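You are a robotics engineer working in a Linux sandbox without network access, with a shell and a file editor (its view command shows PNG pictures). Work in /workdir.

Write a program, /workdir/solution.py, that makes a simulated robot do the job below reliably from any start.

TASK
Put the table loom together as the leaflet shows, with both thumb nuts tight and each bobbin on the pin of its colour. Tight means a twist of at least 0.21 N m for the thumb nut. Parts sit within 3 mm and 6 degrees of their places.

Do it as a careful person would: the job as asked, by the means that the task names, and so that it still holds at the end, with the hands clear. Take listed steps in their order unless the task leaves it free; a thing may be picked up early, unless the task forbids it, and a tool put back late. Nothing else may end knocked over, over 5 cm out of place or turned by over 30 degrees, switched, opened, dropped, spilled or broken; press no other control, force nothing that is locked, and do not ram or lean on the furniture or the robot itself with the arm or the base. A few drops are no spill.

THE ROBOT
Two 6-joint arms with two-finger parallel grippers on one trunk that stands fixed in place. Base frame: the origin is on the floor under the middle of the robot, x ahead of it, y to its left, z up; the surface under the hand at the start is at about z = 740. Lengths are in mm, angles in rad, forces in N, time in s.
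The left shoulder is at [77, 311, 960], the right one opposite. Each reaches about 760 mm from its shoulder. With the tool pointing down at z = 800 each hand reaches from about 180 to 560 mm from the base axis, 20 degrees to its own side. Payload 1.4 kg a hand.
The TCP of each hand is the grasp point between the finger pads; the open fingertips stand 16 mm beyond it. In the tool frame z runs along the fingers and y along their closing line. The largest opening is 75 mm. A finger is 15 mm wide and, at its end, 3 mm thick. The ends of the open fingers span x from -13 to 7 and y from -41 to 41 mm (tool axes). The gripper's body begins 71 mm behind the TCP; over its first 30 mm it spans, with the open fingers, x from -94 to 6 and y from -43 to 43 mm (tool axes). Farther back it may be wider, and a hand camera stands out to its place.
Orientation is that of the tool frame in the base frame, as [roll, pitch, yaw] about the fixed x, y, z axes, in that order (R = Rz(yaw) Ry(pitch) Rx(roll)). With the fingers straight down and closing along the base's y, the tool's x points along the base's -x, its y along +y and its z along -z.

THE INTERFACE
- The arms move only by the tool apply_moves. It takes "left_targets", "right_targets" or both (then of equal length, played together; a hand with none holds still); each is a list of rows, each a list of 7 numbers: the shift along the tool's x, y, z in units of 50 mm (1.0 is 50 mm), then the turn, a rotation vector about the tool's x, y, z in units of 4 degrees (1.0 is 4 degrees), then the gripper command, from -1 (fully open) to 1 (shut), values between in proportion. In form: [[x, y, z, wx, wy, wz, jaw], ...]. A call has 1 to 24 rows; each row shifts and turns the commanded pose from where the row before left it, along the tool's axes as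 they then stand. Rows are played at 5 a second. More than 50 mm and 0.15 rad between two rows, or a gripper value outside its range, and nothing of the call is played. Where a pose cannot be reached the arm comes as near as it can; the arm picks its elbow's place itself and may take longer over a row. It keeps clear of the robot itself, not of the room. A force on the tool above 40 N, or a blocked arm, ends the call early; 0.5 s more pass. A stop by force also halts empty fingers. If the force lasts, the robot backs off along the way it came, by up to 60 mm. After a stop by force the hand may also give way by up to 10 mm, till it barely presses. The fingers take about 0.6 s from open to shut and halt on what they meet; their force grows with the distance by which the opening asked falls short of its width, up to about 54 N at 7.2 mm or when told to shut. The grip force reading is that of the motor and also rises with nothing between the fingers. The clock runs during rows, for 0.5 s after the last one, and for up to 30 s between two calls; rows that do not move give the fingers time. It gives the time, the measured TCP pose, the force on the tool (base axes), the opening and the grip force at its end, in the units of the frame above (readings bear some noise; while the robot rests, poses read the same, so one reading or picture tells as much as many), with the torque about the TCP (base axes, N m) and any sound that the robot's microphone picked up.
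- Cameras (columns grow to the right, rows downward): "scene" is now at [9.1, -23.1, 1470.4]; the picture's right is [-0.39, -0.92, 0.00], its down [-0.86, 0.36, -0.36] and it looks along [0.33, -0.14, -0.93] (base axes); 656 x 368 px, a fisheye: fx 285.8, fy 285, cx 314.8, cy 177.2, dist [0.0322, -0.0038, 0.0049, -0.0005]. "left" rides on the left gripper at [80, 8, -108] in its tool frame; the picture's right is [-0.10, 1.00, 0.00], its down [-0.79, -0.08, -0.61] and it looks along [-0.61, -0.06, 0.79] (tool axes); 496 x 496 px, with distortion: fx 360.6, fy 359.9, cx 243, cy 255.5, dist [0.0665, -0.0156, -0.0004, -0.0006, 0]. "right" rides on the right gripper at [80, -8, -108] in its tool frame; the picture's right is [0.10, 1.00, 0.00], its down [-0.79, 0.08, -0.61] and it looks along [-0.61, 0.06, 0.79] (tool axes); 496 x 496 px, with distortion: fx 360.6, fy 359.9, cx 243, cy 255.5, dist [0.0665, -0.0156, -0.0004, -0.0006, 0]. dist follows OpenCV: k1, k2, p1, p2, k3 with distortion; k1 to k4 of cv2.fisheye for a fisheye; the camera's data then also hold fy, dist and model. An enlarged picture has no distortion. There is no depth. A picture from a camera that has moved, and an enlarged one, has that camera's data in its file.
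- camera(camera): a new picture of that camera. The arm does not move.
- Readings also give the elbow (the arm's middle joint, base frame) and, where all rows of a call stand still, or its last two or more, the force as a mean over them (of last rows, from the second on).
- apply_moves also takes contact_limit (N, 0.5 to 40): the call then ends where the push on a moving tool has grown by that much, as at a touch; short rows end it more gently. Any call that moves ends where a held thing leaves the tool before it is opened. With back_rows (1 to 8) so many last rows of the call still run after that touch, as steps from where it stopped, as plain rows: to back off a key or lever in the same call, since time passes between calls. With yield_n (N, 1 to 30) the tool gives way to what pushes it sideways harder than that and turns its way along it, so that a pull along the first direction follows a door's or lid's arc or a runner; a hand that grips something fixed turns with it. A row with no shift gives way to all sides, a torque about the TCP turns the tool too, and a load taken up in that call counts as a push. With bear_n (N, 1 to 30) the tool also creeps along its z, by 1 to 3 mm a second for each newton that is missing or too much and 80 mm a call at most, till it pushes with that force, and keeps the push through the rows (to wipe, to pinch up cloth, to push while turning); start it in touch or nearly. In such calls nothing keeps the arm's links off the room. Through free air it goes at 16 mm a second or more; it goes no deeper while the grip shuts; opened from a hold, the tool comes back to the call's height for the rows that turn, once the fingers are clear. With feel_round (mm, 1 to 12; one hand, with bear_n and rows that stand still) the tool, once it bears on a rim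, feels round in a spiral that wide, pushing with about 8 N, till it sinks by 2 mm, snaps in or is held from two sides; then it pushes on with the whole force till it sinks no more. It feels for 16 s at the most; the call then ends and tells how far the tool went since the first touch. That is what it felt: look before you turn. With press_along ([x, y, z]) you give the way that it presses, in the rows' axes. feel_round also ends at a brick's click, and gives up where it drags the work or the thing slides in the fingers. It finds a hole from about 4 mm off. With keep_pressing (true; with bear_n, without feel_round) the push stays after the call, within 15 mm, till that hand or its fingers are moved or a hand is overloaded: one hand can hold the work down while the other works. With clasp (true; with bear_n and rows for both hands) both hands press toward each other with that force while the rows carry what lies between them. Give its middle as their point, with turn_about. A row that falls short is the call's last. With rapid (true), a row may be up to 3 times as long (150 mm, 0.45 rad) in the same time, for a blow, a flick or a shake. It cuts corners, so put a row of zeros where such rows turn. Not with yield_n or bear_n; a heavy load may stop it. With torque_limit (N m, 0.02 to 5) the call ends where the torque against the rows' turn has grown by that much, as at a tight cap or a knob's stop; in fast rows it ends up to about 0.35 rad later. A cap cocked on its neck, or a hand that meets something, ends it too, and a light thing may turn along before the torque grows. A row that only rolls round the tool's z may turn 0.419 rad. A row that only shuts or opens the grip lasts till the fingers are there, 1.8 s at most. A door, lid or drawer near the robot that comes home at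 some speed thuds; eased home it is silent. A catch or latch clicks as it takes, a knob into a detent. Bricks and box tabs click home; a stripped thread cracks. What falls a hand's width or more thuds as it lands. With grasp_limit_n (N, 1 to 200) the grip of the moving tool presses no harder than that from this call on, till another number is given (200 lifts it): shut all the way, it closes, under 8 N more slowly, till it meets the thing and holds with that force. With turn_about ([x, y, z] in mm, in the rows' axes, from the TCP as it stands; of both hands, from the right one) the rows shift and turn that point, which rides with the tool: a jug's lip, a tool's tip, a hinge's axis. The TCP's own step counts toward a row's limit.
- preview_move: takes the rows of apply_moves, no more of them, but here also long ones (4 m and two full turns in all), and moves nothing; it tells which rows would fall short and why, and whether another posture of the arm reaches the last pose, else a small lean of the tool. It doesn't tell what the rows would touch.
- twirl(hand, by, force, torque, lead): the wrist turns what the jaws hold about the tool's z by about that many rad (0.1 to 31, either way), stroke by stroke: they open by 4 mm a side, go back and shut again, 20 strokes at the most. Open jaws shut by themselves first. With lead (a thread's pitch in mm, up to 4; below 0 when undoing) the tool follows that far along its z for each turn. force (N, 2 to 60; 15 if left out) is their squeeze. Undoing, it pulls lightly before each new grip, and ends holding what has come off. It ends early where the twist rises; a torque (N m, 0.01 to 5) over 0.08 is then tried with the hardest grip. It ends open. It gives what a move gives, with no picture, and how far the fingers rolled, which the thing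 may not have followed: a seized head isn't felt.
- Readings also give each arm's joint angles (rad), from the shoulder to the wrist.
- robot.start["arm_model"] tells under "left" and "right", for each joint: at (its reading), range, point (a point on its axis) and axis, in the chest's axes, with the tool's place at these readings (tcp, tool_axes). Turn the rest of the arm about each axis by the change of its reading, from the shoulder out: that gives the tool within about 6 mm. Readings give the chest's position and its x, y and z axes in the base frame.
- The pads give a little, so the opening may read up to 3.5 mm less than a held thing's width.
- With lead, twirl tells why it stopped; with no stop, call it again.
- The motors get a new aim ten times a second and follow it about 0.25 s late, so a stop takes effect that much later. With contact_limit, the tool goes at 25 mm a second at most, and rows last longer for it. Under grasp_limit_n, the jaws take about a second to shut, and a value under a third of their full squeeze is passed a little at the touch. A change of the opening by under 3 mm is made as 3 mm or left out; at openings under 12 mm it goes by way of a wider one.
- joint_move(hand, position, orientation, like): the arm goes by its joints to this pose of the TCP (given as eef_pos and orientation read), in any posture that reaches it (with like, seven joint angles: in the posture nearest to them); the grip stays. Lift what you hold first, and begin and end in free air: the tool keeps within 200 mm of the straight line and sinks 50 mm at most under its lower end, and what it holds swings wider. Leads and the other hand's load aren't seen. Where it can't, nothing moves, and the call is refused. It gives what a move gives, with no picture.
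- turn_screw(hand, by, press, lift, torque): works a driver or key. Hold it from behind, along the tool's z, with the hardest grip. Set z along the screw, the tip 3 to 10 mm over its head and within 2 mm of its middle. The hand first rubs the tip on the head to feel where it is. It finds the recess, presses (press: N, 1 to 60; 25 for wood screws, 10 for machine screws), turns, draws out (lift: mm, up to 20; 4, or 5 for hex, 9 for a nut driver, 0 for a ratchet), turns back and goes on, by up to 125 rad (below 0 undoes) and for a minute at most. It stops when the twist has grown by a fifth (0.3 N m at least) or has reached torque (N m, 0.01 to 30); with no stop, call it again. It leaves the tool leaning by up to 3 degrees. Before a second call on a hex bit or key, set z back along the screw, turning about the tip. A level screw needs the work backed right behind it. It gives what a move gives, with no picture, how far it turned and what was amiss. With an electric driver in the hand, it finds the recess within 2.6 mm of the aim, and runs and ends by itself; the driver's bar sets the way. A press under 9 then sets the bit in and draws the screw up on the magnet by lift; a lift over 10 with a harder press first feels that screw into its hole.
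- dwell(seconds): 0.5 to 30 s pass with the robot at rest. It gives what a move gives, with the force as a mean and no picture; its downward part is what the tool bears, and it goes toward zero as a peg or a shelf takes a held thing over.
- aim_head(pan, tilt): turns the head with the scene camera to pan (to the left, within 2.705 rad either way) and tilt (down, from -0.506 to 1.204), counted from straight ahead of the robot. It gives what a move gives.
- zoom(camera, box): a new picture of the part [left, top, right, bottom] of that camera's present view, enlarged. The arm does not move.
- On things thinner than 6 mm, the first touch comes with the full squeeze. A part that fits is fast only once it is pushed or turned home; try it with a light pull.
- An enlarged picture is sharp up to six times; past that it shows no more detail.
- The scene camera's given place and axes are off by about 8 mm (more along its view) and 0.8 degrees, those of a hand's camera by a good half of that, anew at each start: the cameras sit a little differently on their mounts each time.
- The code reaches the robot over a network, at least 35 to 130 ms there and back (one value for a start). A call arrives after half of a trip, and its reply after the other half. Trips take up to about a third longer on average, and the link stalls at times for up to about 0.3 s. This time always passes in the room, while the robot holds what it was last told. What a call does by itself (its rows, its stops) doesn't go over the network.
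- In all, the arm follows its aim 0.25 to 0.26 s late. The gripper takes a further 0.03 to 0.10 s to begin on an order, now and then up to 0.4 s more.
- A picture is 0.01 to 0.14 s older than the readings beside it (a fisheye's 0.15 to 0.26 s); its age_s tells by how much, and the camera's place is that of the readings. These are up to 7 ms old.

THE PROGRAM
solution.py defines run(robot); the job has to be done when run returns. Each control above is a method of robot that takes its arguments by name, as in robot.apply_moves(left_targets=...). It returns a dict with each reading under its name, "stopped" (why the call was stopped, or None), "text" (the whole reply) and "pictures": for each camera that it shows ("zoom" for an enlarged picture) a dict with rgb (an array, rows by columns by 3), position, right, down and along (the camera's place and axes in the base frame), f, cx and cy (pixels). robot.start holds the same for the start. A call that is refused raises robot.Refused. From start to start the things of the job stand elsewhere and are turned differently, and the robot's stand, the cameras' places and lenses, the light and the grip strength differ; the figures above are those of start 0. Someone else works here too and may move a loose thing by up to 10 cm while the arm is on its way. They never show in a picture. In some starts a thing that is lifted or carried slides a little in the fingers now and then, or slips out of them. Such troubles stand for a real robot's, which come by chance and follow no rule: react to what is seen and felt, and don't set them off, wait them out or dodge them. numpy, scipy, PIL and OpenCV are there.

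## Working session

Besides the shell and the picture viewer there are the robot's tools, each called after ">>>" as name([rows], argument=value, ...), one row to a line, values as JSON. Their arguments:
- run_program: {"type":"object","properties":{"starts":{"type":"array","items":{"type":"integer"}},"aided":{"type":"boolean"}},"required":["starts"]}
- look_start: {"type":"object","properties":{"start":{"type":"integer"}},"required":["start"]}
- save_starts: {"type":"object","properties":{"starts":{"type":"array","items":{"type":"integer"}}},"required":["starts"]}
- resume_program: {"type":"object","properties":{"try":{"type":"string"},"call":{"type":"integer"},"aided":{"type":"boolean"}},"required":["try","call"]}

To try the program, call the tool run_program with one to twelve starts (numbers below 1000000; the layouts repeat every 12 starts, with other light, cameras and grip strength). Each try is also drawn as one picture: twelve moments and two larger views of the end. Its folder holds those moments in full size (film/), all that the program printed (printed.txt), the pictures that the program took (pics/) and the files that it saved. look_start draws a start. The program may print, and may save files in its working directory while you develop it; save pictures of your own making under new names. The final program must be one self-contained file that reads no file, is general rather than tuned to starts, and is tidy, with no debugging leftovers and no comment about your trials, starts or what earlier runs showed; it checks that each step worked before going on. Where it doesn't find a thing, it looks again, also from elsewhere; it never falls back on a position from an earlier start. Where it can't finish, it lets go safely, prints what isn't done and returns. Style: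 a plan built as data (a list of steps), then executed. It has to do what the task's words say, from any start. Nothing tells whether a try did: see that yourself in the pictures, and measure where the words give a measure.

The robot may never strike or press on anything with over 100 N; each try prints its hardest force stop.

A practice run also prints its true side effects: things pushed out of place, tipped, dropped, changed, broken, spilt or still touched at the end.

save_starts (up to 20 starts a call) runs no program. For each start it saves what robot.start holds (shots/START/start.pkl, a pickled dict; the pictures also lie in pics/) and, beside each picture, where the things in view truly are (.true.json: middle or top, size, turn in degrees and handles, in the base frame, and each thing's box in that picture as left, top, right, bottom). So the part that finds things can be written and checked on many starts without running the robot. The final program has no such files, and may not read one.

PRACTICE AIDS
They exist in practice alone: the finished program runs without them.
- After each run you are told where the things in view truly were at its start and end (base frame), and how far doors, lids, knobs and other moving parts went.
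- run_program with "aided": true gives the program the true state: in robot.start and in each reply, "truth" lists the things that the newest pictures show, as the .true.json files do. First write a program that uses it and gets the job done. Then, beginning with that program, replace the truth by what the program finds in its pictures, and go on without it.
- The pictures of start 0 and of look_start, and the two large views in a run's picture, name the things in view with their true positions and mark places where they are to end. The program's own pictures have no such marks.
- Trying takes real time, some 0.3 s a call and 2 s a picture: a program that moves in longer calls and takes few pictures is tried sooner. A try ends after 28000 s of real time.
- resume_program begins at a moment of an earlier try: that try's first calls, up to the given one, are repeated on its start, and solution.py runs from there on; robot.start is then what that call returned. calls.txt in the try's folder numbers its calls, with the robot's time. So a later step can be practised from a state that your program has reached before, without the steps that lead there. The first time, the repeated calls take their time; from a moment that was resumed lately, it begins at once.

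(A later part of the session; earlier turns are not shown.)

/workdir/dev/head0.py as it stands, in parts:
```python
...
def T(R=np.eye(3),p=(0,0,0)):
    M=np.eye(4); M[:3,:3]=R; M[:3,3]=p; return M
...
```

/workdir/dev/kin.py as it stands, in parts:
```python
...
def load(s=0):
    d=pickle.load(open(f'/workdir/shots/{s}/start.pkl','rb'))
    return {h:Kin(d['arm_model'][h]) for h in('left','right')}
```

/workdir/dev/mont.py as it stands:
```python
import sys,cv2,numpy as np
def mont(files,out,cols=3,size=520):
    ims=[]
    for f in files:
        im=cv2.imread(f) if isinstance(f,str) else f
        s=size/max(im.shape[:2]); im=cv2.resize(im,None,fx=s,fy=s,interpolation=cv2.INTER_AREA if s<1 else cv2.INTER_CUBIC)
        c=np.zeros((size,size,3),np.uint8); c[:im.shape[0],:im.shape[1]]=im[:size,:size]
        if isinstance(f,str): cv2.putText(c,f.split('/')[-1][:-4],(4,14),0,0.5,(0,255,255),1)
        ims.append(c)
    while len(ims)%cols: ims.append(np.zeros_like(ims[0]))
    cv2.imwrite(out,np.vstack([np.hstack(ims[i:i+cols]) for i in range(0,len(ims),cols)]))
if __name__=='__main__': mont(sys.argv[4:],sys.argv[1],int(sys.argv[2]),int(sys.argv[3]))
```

View /tmp/m.png

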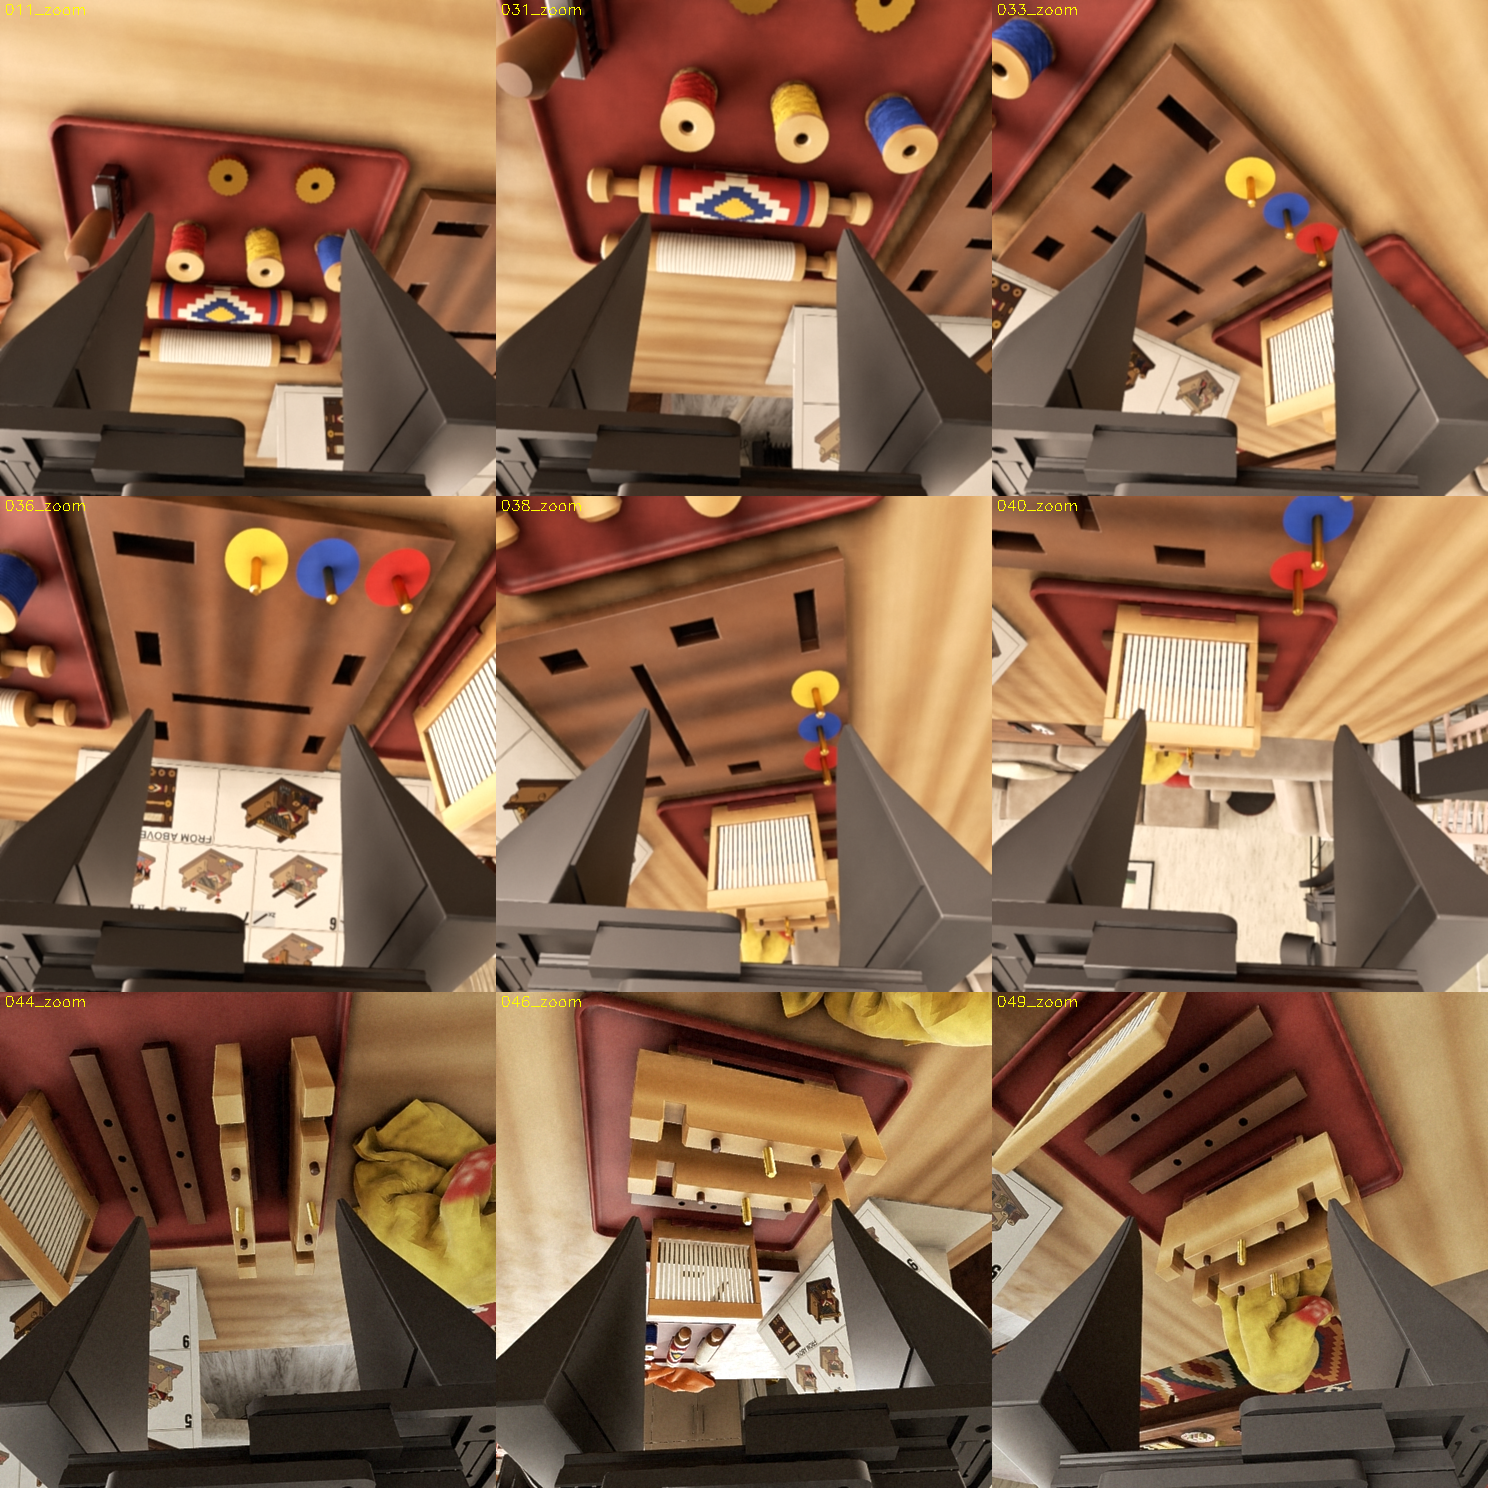

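View /tmp/m2.png

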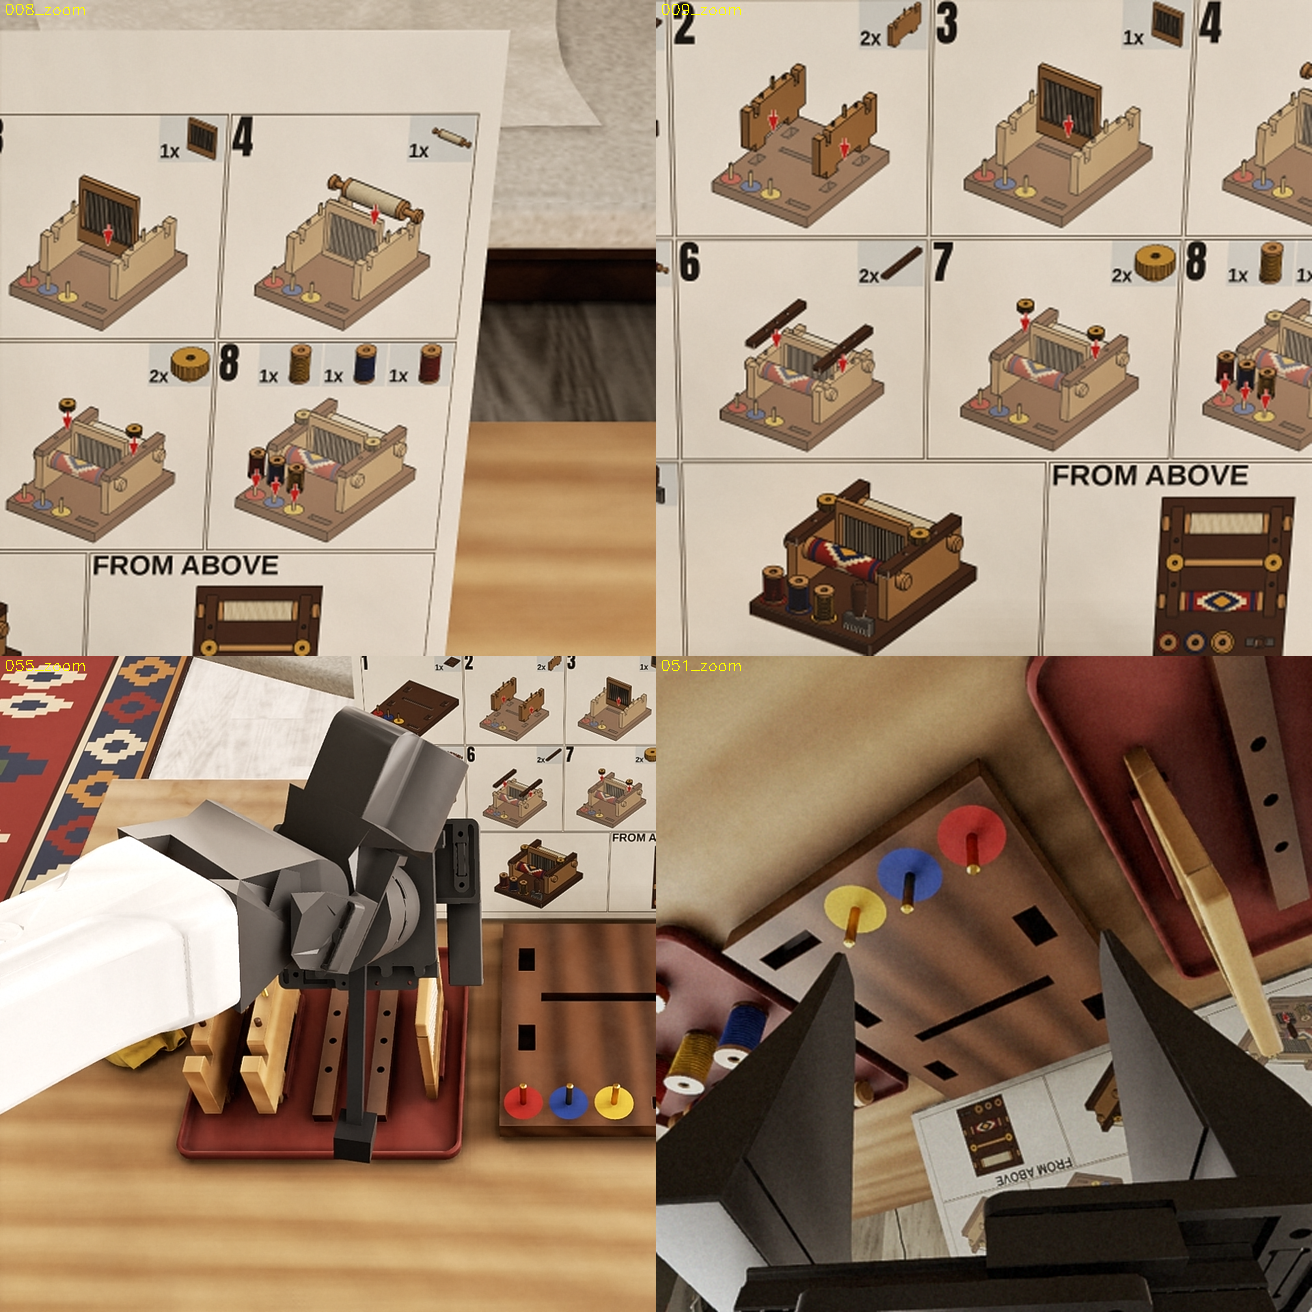

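```bash
cd /workdir/runs/004_start0; python3 /workdir/dev/mont.py /tmp/m.png 2 900 pics/{004,005,006,007}_zoom.png; cat pics/003_zoom.json; cat pics/036_zoom.json; python3 -c "
import cv2
im=cv2.imread('pics/003_zoom.png'); print(im.shape); cv2.imwrite('/tmp/m2.png',cv2.resize(im,None,fx=2,fy=2,interpolation=cv2.INTER_CUBIC))"
```

```text
{"position": [32.7, -0.1, 1487.7], "right": [-0.0009, -1.0, 0.0], "down": [-0.8144, 0.0008, -0.5804], "along": [0.5804, -0.0005, -0.8144], "f": 1894.6, "cx": 181.4, "cy": 391.7, "age_s": 0.186}{"position": [368.4, -78.4, 975.0], "right": [-0.0921, 0.9953, -0.0301], "down": [0.5264, 0.0743, 0.847], "along": [0.8453, 0.0622, -0.5308], "f": 369.9, "cx": 242.8, "cy": 254.7, "age_s": 0.036}(656, 656, 3)
```

View /tmp/m.png

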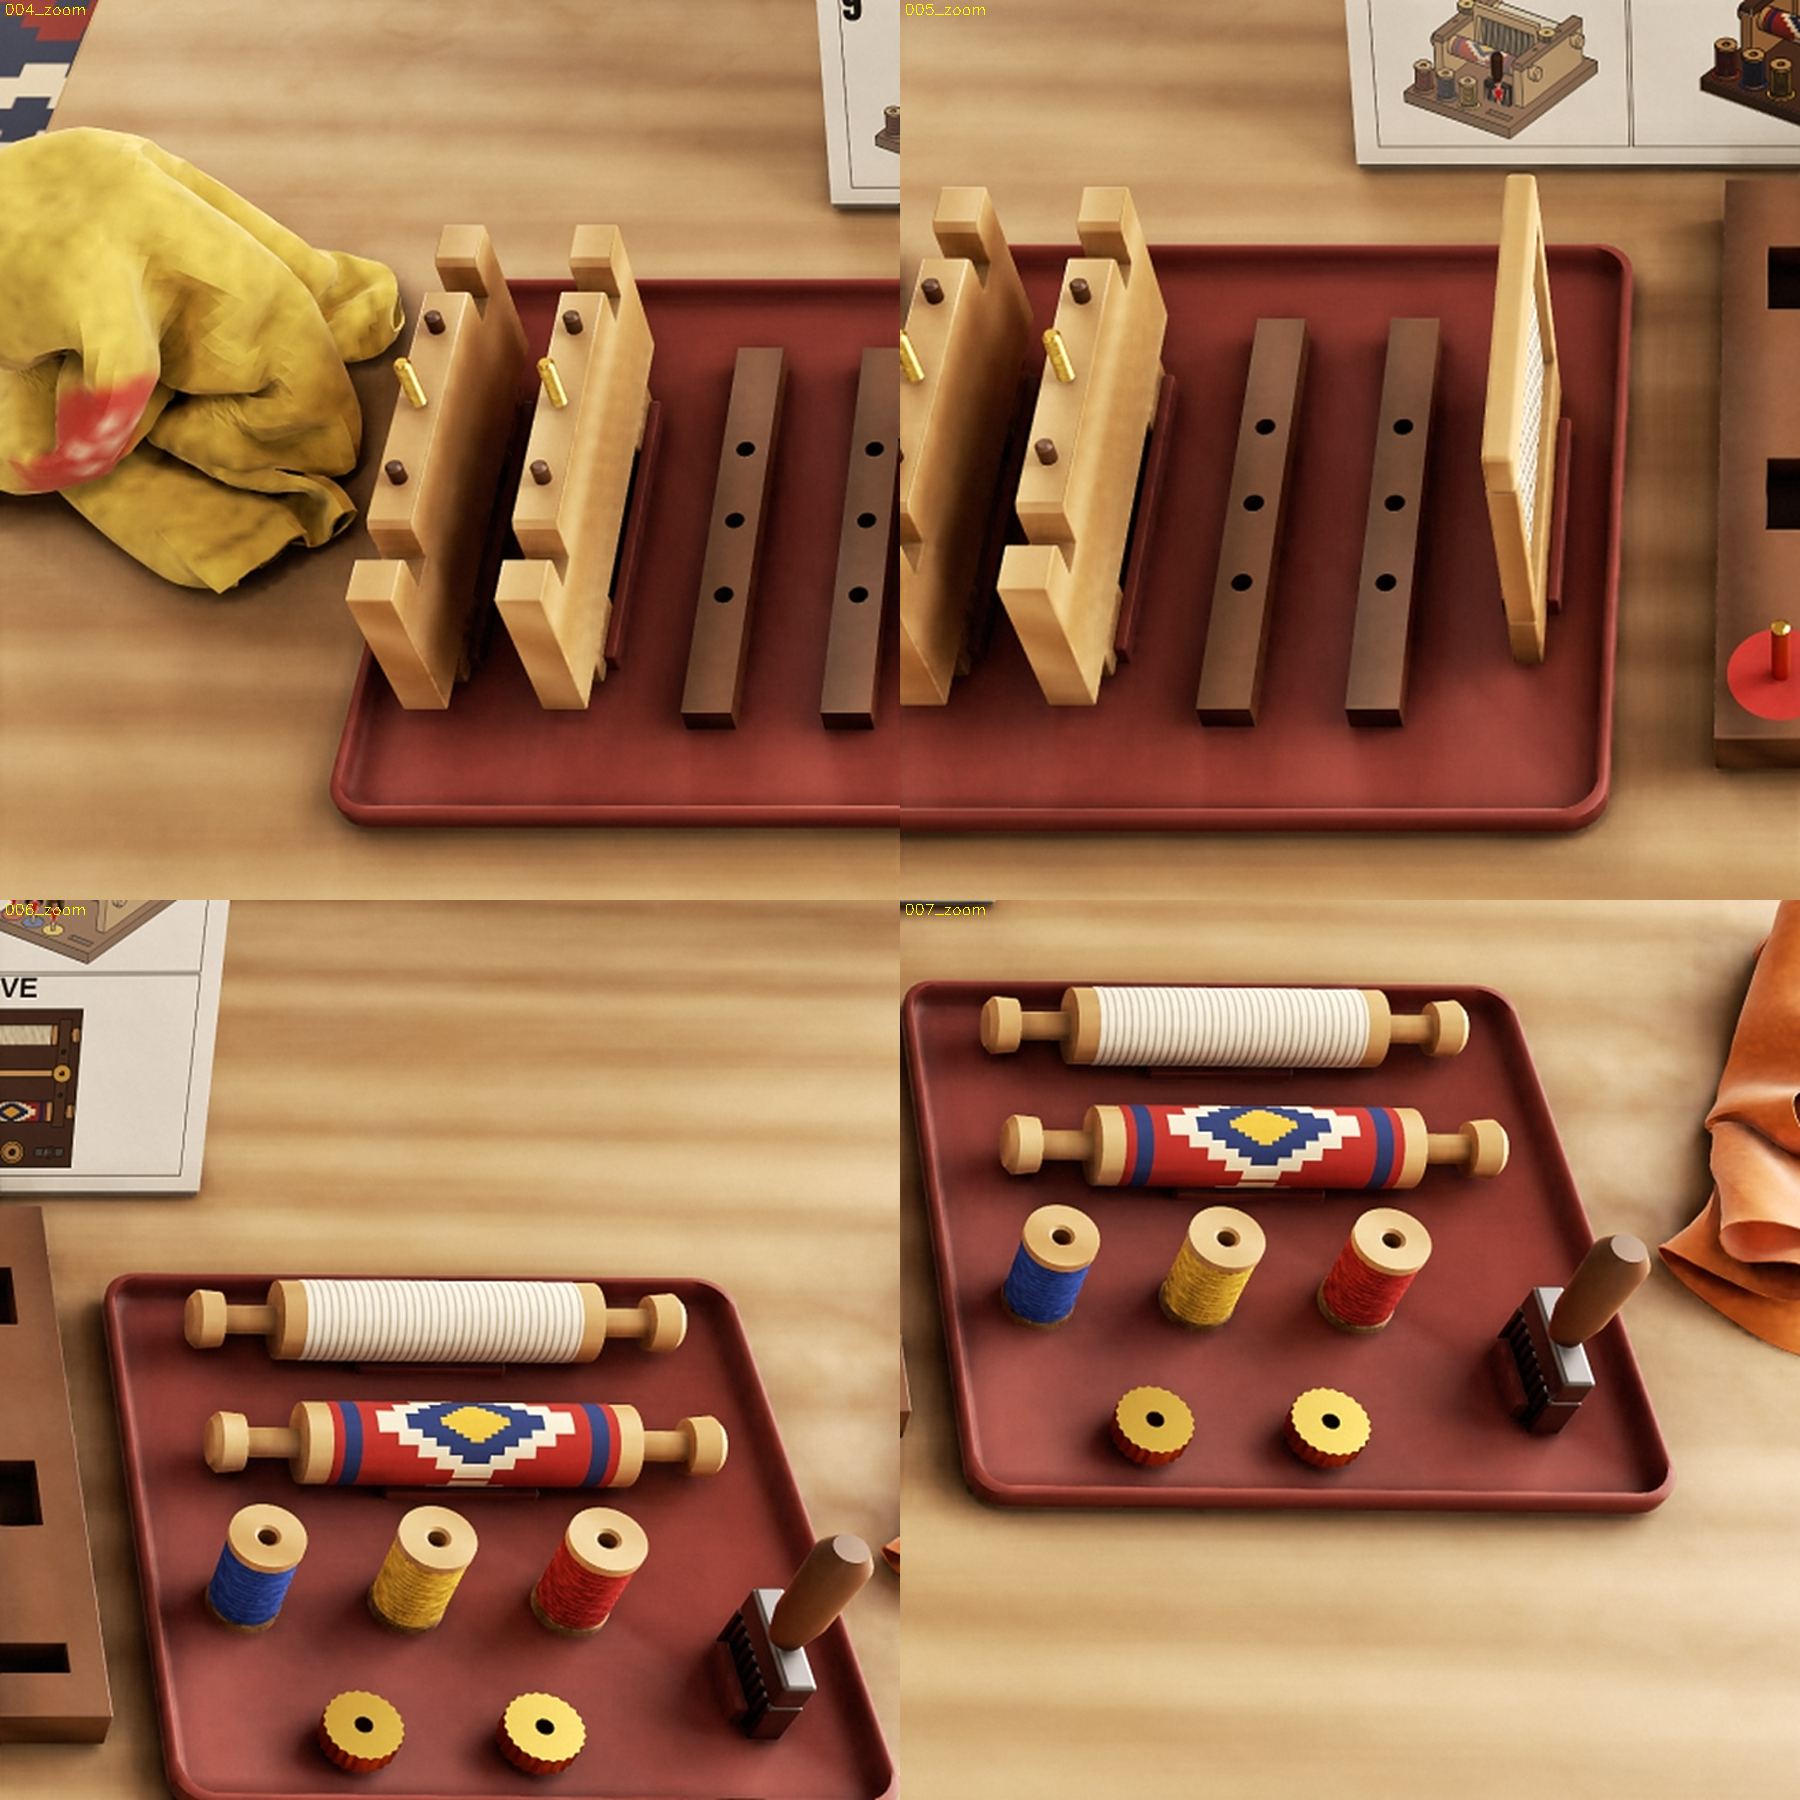

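View /tmp/m2.png

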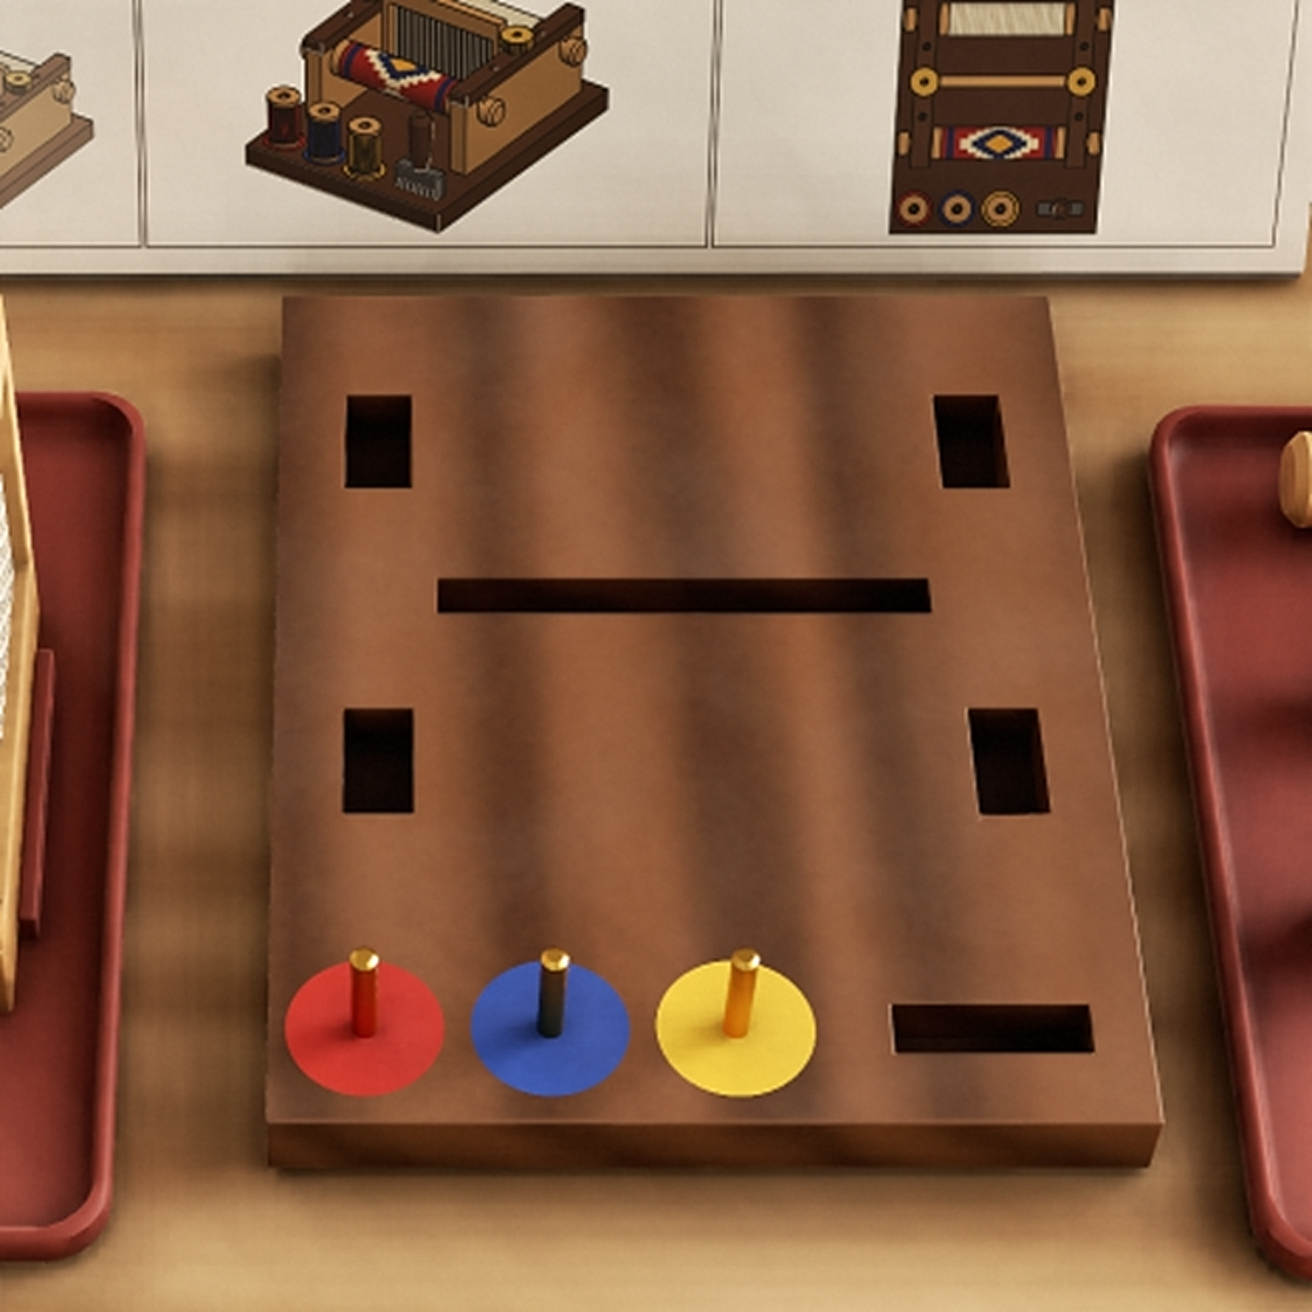

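```bash
cd /workdir/runs/004_start0; cat > /tmp/a.py <<'E'
import json,numpy as np
from scipy.optimize import least_squares
from scipy.spatial.transform import Rotation as Rot
np.set_printoptions(precision=1,suppress=True,linewidth=200)
def cam(n):
    j=json.load(open(f'pics/{n}_zoom.json')); return np.array([j['right'],j['down'],j['along']]).T,np.array(j['position']),j['f'],j['cx'],j['cy']
S={'003':(2,0,0),'004':(900/656,0,0),'005':(900/656,900,0),'006':(900/656,0,900),'007':(900/656,900,900)}
def px(n,u,v): s,a,b=S[n]; return (u-a+.5)/s-.5,(v-b+.5)/s-.5
def pr(n,x,P):
    R,p,f,cx,cy=cam(n); R=Rot.from_rotvec(x[:3]).as_matrix()@R; c=R.T@(np.array(P)-p-x[3:6]); return np.array([f*c[0]/c[2]+cx,f*c[1]/c[2]+cy])
def obs(h): return [('003',(282,297),(710,30,h)),('003',(1048,297),(710,-170,h)),('003',(267,1121),(460,30,h)),('003',(1163,1122),(460,-170,h)),('003',(268,1166),(460,30,740)),('003',(1149,1167),(460,-170,740)),
 ('005',(1257,319),(645,204,756)),('005',(1305,319),(645,186,756)),('005',(1197,709),(475,204,756)),('005',(1253,709),(475,186,756)),('005',(1394,503),(560,145,756)),
 ('007',(1155,1419),(458,-261,759)),('007',(1330,1421),(458,-326,759)),('007',(1063,1237),(521,-229,789)),('007',(1391,1240),(519,-353,789))]
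def res(x): return np.concatenate([pr(n,x,P)-px(n,*uv) for n,uv,P in obs(x[6])])
s=least_squares(res,[0,0,0,0,0,0,758]); x=s.x; print(np.degrees(x[:3]),x[3:],s.fun)
def bp(n,uv,ax,val):
    R,p,f,cx,cy=cam(n); R=Rot.from_rotvec(x[:3]).as_matrix()@R; u,v=px(n,*uv); d=R@[(u-cx)/f,(v-cy)/f,1]; p=p+x[3:6]; return p+d*(val-p[ax])/d[ax]
h=x[6]
for nm,pts in dict(m1=[(347,395),(411,395),(345,488),(411,488)],m2=[(934,395),(998,395),(943,488),(1009,488)],m3=[(344,709),(413,709),(343,812),(413,812)],m4=[(968,709),(1037,709),(979,814),(1050,814)],slot=[(438,579),(926,579),(438,612),(931,612)],comb=[(891,1005),(1088,1005),(895,1052),(1094,1052)],red=[(286,1027),(444,1027),(365,961),(365,1096)],blue=[(471,1027),(630,1027)],yel=[(656,1027),(816,1027)],pin=[(352,1028),(377,1028)]).items():
    print(nm,*[bp('003',p,2,h)-(585,-70,0) for p in pts])
print('pin top',bp('003',(364,958),0,585-102))
print('stud',bp('004',(546,364),0,560),bp('004',(559,401),0,560))
z=bp('004',(559,401),0,560)[2]
print('dowel base',bp('004',(574,328),2,z),bp('004',(542,479),2,z),'top',bp('004',(572,317),0,595),bp('004',(540,467),0,525))
print('side top',*[bp('004',p,2,z) for p in [(576,226),(617,226),(570,257),(613,257),(563,293),(607,293),(513,518),(560,518),(503,560),(551,560),(495,597),(545,597)]])
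print('side end bottom',bp('004',(543,709),0,475),bp('004',(587,709),0,475),bp('004',(495,597),0,475))
print('rail holes',*[bp('005',p,2,756) for p in [(1265,427),(1253,503),(1241,582),(1243,503),(1264,503)]])
print('heddle',*[bp('005',p,2,862) for p in [(1505,176),(1535,176),(1484,461),(1515,461)]])
print('roller',*[bp('006',p,2,760) for p in [(186,1320),(226,1320),(278,1320),(305,1320),(583,1320),(603,1320),(645,1320),(685,1320)]])
print('tray',*[bp('005',p,2,754) for p in [(1300,246),(1631,300),(1612,760),(1300,812)]])
print('comb',bp('007',(1630,1250),2,836),*[bp('007',p,2,780) for p in [(1533,1288),(1558,1288),(1567,1381),(1594,1381)]])
print('leaflet',bp('003',(400,274),2,740),bp('003',(1302,274),2,740))
E
python3 /tmp/a.py
```

```text
[ 0.  -0.3  0.1] [ -5.4   8.    3.5 762. ] [ 0.3 -0.3 -0.2 -0.1  0.3  0.5  1.   0.2  0.8  2.8 -0.3  2.5  0.5 -0.3  0.6 -0.3 -0.1 -0.9 -1.8 -0.9  0.9 -0.3  0.4  0.2  0.1 -1.2 -1.9 -1.8 -0.7 -0.7]
m1 [ 90.7  83.  762. ] [ 90.7  66.7 762. ] [ 59.6  83.4 762. ] [ 59.6  66.9 762. ]
m2 [ 90.8 -67.3 762. ] [ 90.8 -83.7 762. ] [ 59.7 -66.9 762. ] [ 59.7 -83.4 762. ]
m3 [ -9.9  83.4 762. ] [ -9.9  66.8 762. ] [-40.3  83.5 762. ] [-40.3  67.  762. ]
m4 [ -9.8 -66.7 762. ] [ -9.8 -83.3 762. ] [-40.8 -66.5 762. ] [-40.7 -83.2 762. ]
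slot [ 30.3  60.4 762. ] [ 30.3 -60.1 762. ] [ 19.9  60.5 762. ] [ 20.  -60.4 762. ]
comb [-94.1 -41.4 762. ] [-94.  -86.2 762. ] [-106.6  -41.3  762. ] [-106.6  -86.2  762. ]
red [-100.1   96.2  762. ] [-100.    60.4  762. ] [-82.2  78.3 762. ] [-118.2   78.3  762. ]
blue [-100.    54.3  762. ] [-100.    18.2  762. ]
yel [-100.    12.3  762. ] [-100.   -23.9  762. ]
pin [-100.3   81.3  762. ] [-100.3   75.6  762. ]
pin top [483.    8.5 793.6]
stud [560.  245.7 848.7] [560.  245.8 828.2]
dowel base [593.9 245.9 828.2] [525.4 246.  828.2] top [595.  245.8 833. ] [525.  244.9 835.6]
side top [644.1 253.2 828.2] [644.1 237.9 828.2] [628.5 253.  828.2] [628.5 237.  828.2] [610.8 252.7 828.2] [610.8 236.5 828.2] [508.7 253.1 828.2] [508.7 237.1 828.2] [491.2 253.5 828.2] [491.2 237.2 828.2] [476.1 253.4 828.2] [476.1 236.7 828.2]
side end bottom [475.  253.4 758.4] [475.  237.7 758.4] [475.  252.9 829.8]
rail holes [593.8 195.2 756. ] [559.8 195.5 756. ] [525.9 195.5 756. ] [559.8 199.  756. ] [559.8 191.6 756. ]
heddle [618.1 100.5 862. ] [618.1  90.5 862. ] [499.   99.4 862. ] [499.   89.9 862. ]
roller [ 648.9 -223.2  760. ] [ 649.  -239.6  760. ] [ 649.  -260.8  760. ] [ 649.  -271.9  760. ] [ 649.  -385.5  760. ] [ 649.  -393.7  760. ] [ 649.  -410.8  760. ] [ 649.1 -427.2  760. ]
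tray [682.9 192.7 754. ] [655.9  64.8 754. ] [456.1  64.2 754. ] [436.4 165.5 754. ]
comb [ 481.4 -411.9  836. ] [ 502.8 -405.9  780. ] [ 502.8 -415.3  780. ] [ 462.  -406.8  780. ] [ 462.  -416.7  780. ]
leaflet [738.9  -1.  740. ] [ 739.  -245.1  740. ]
```

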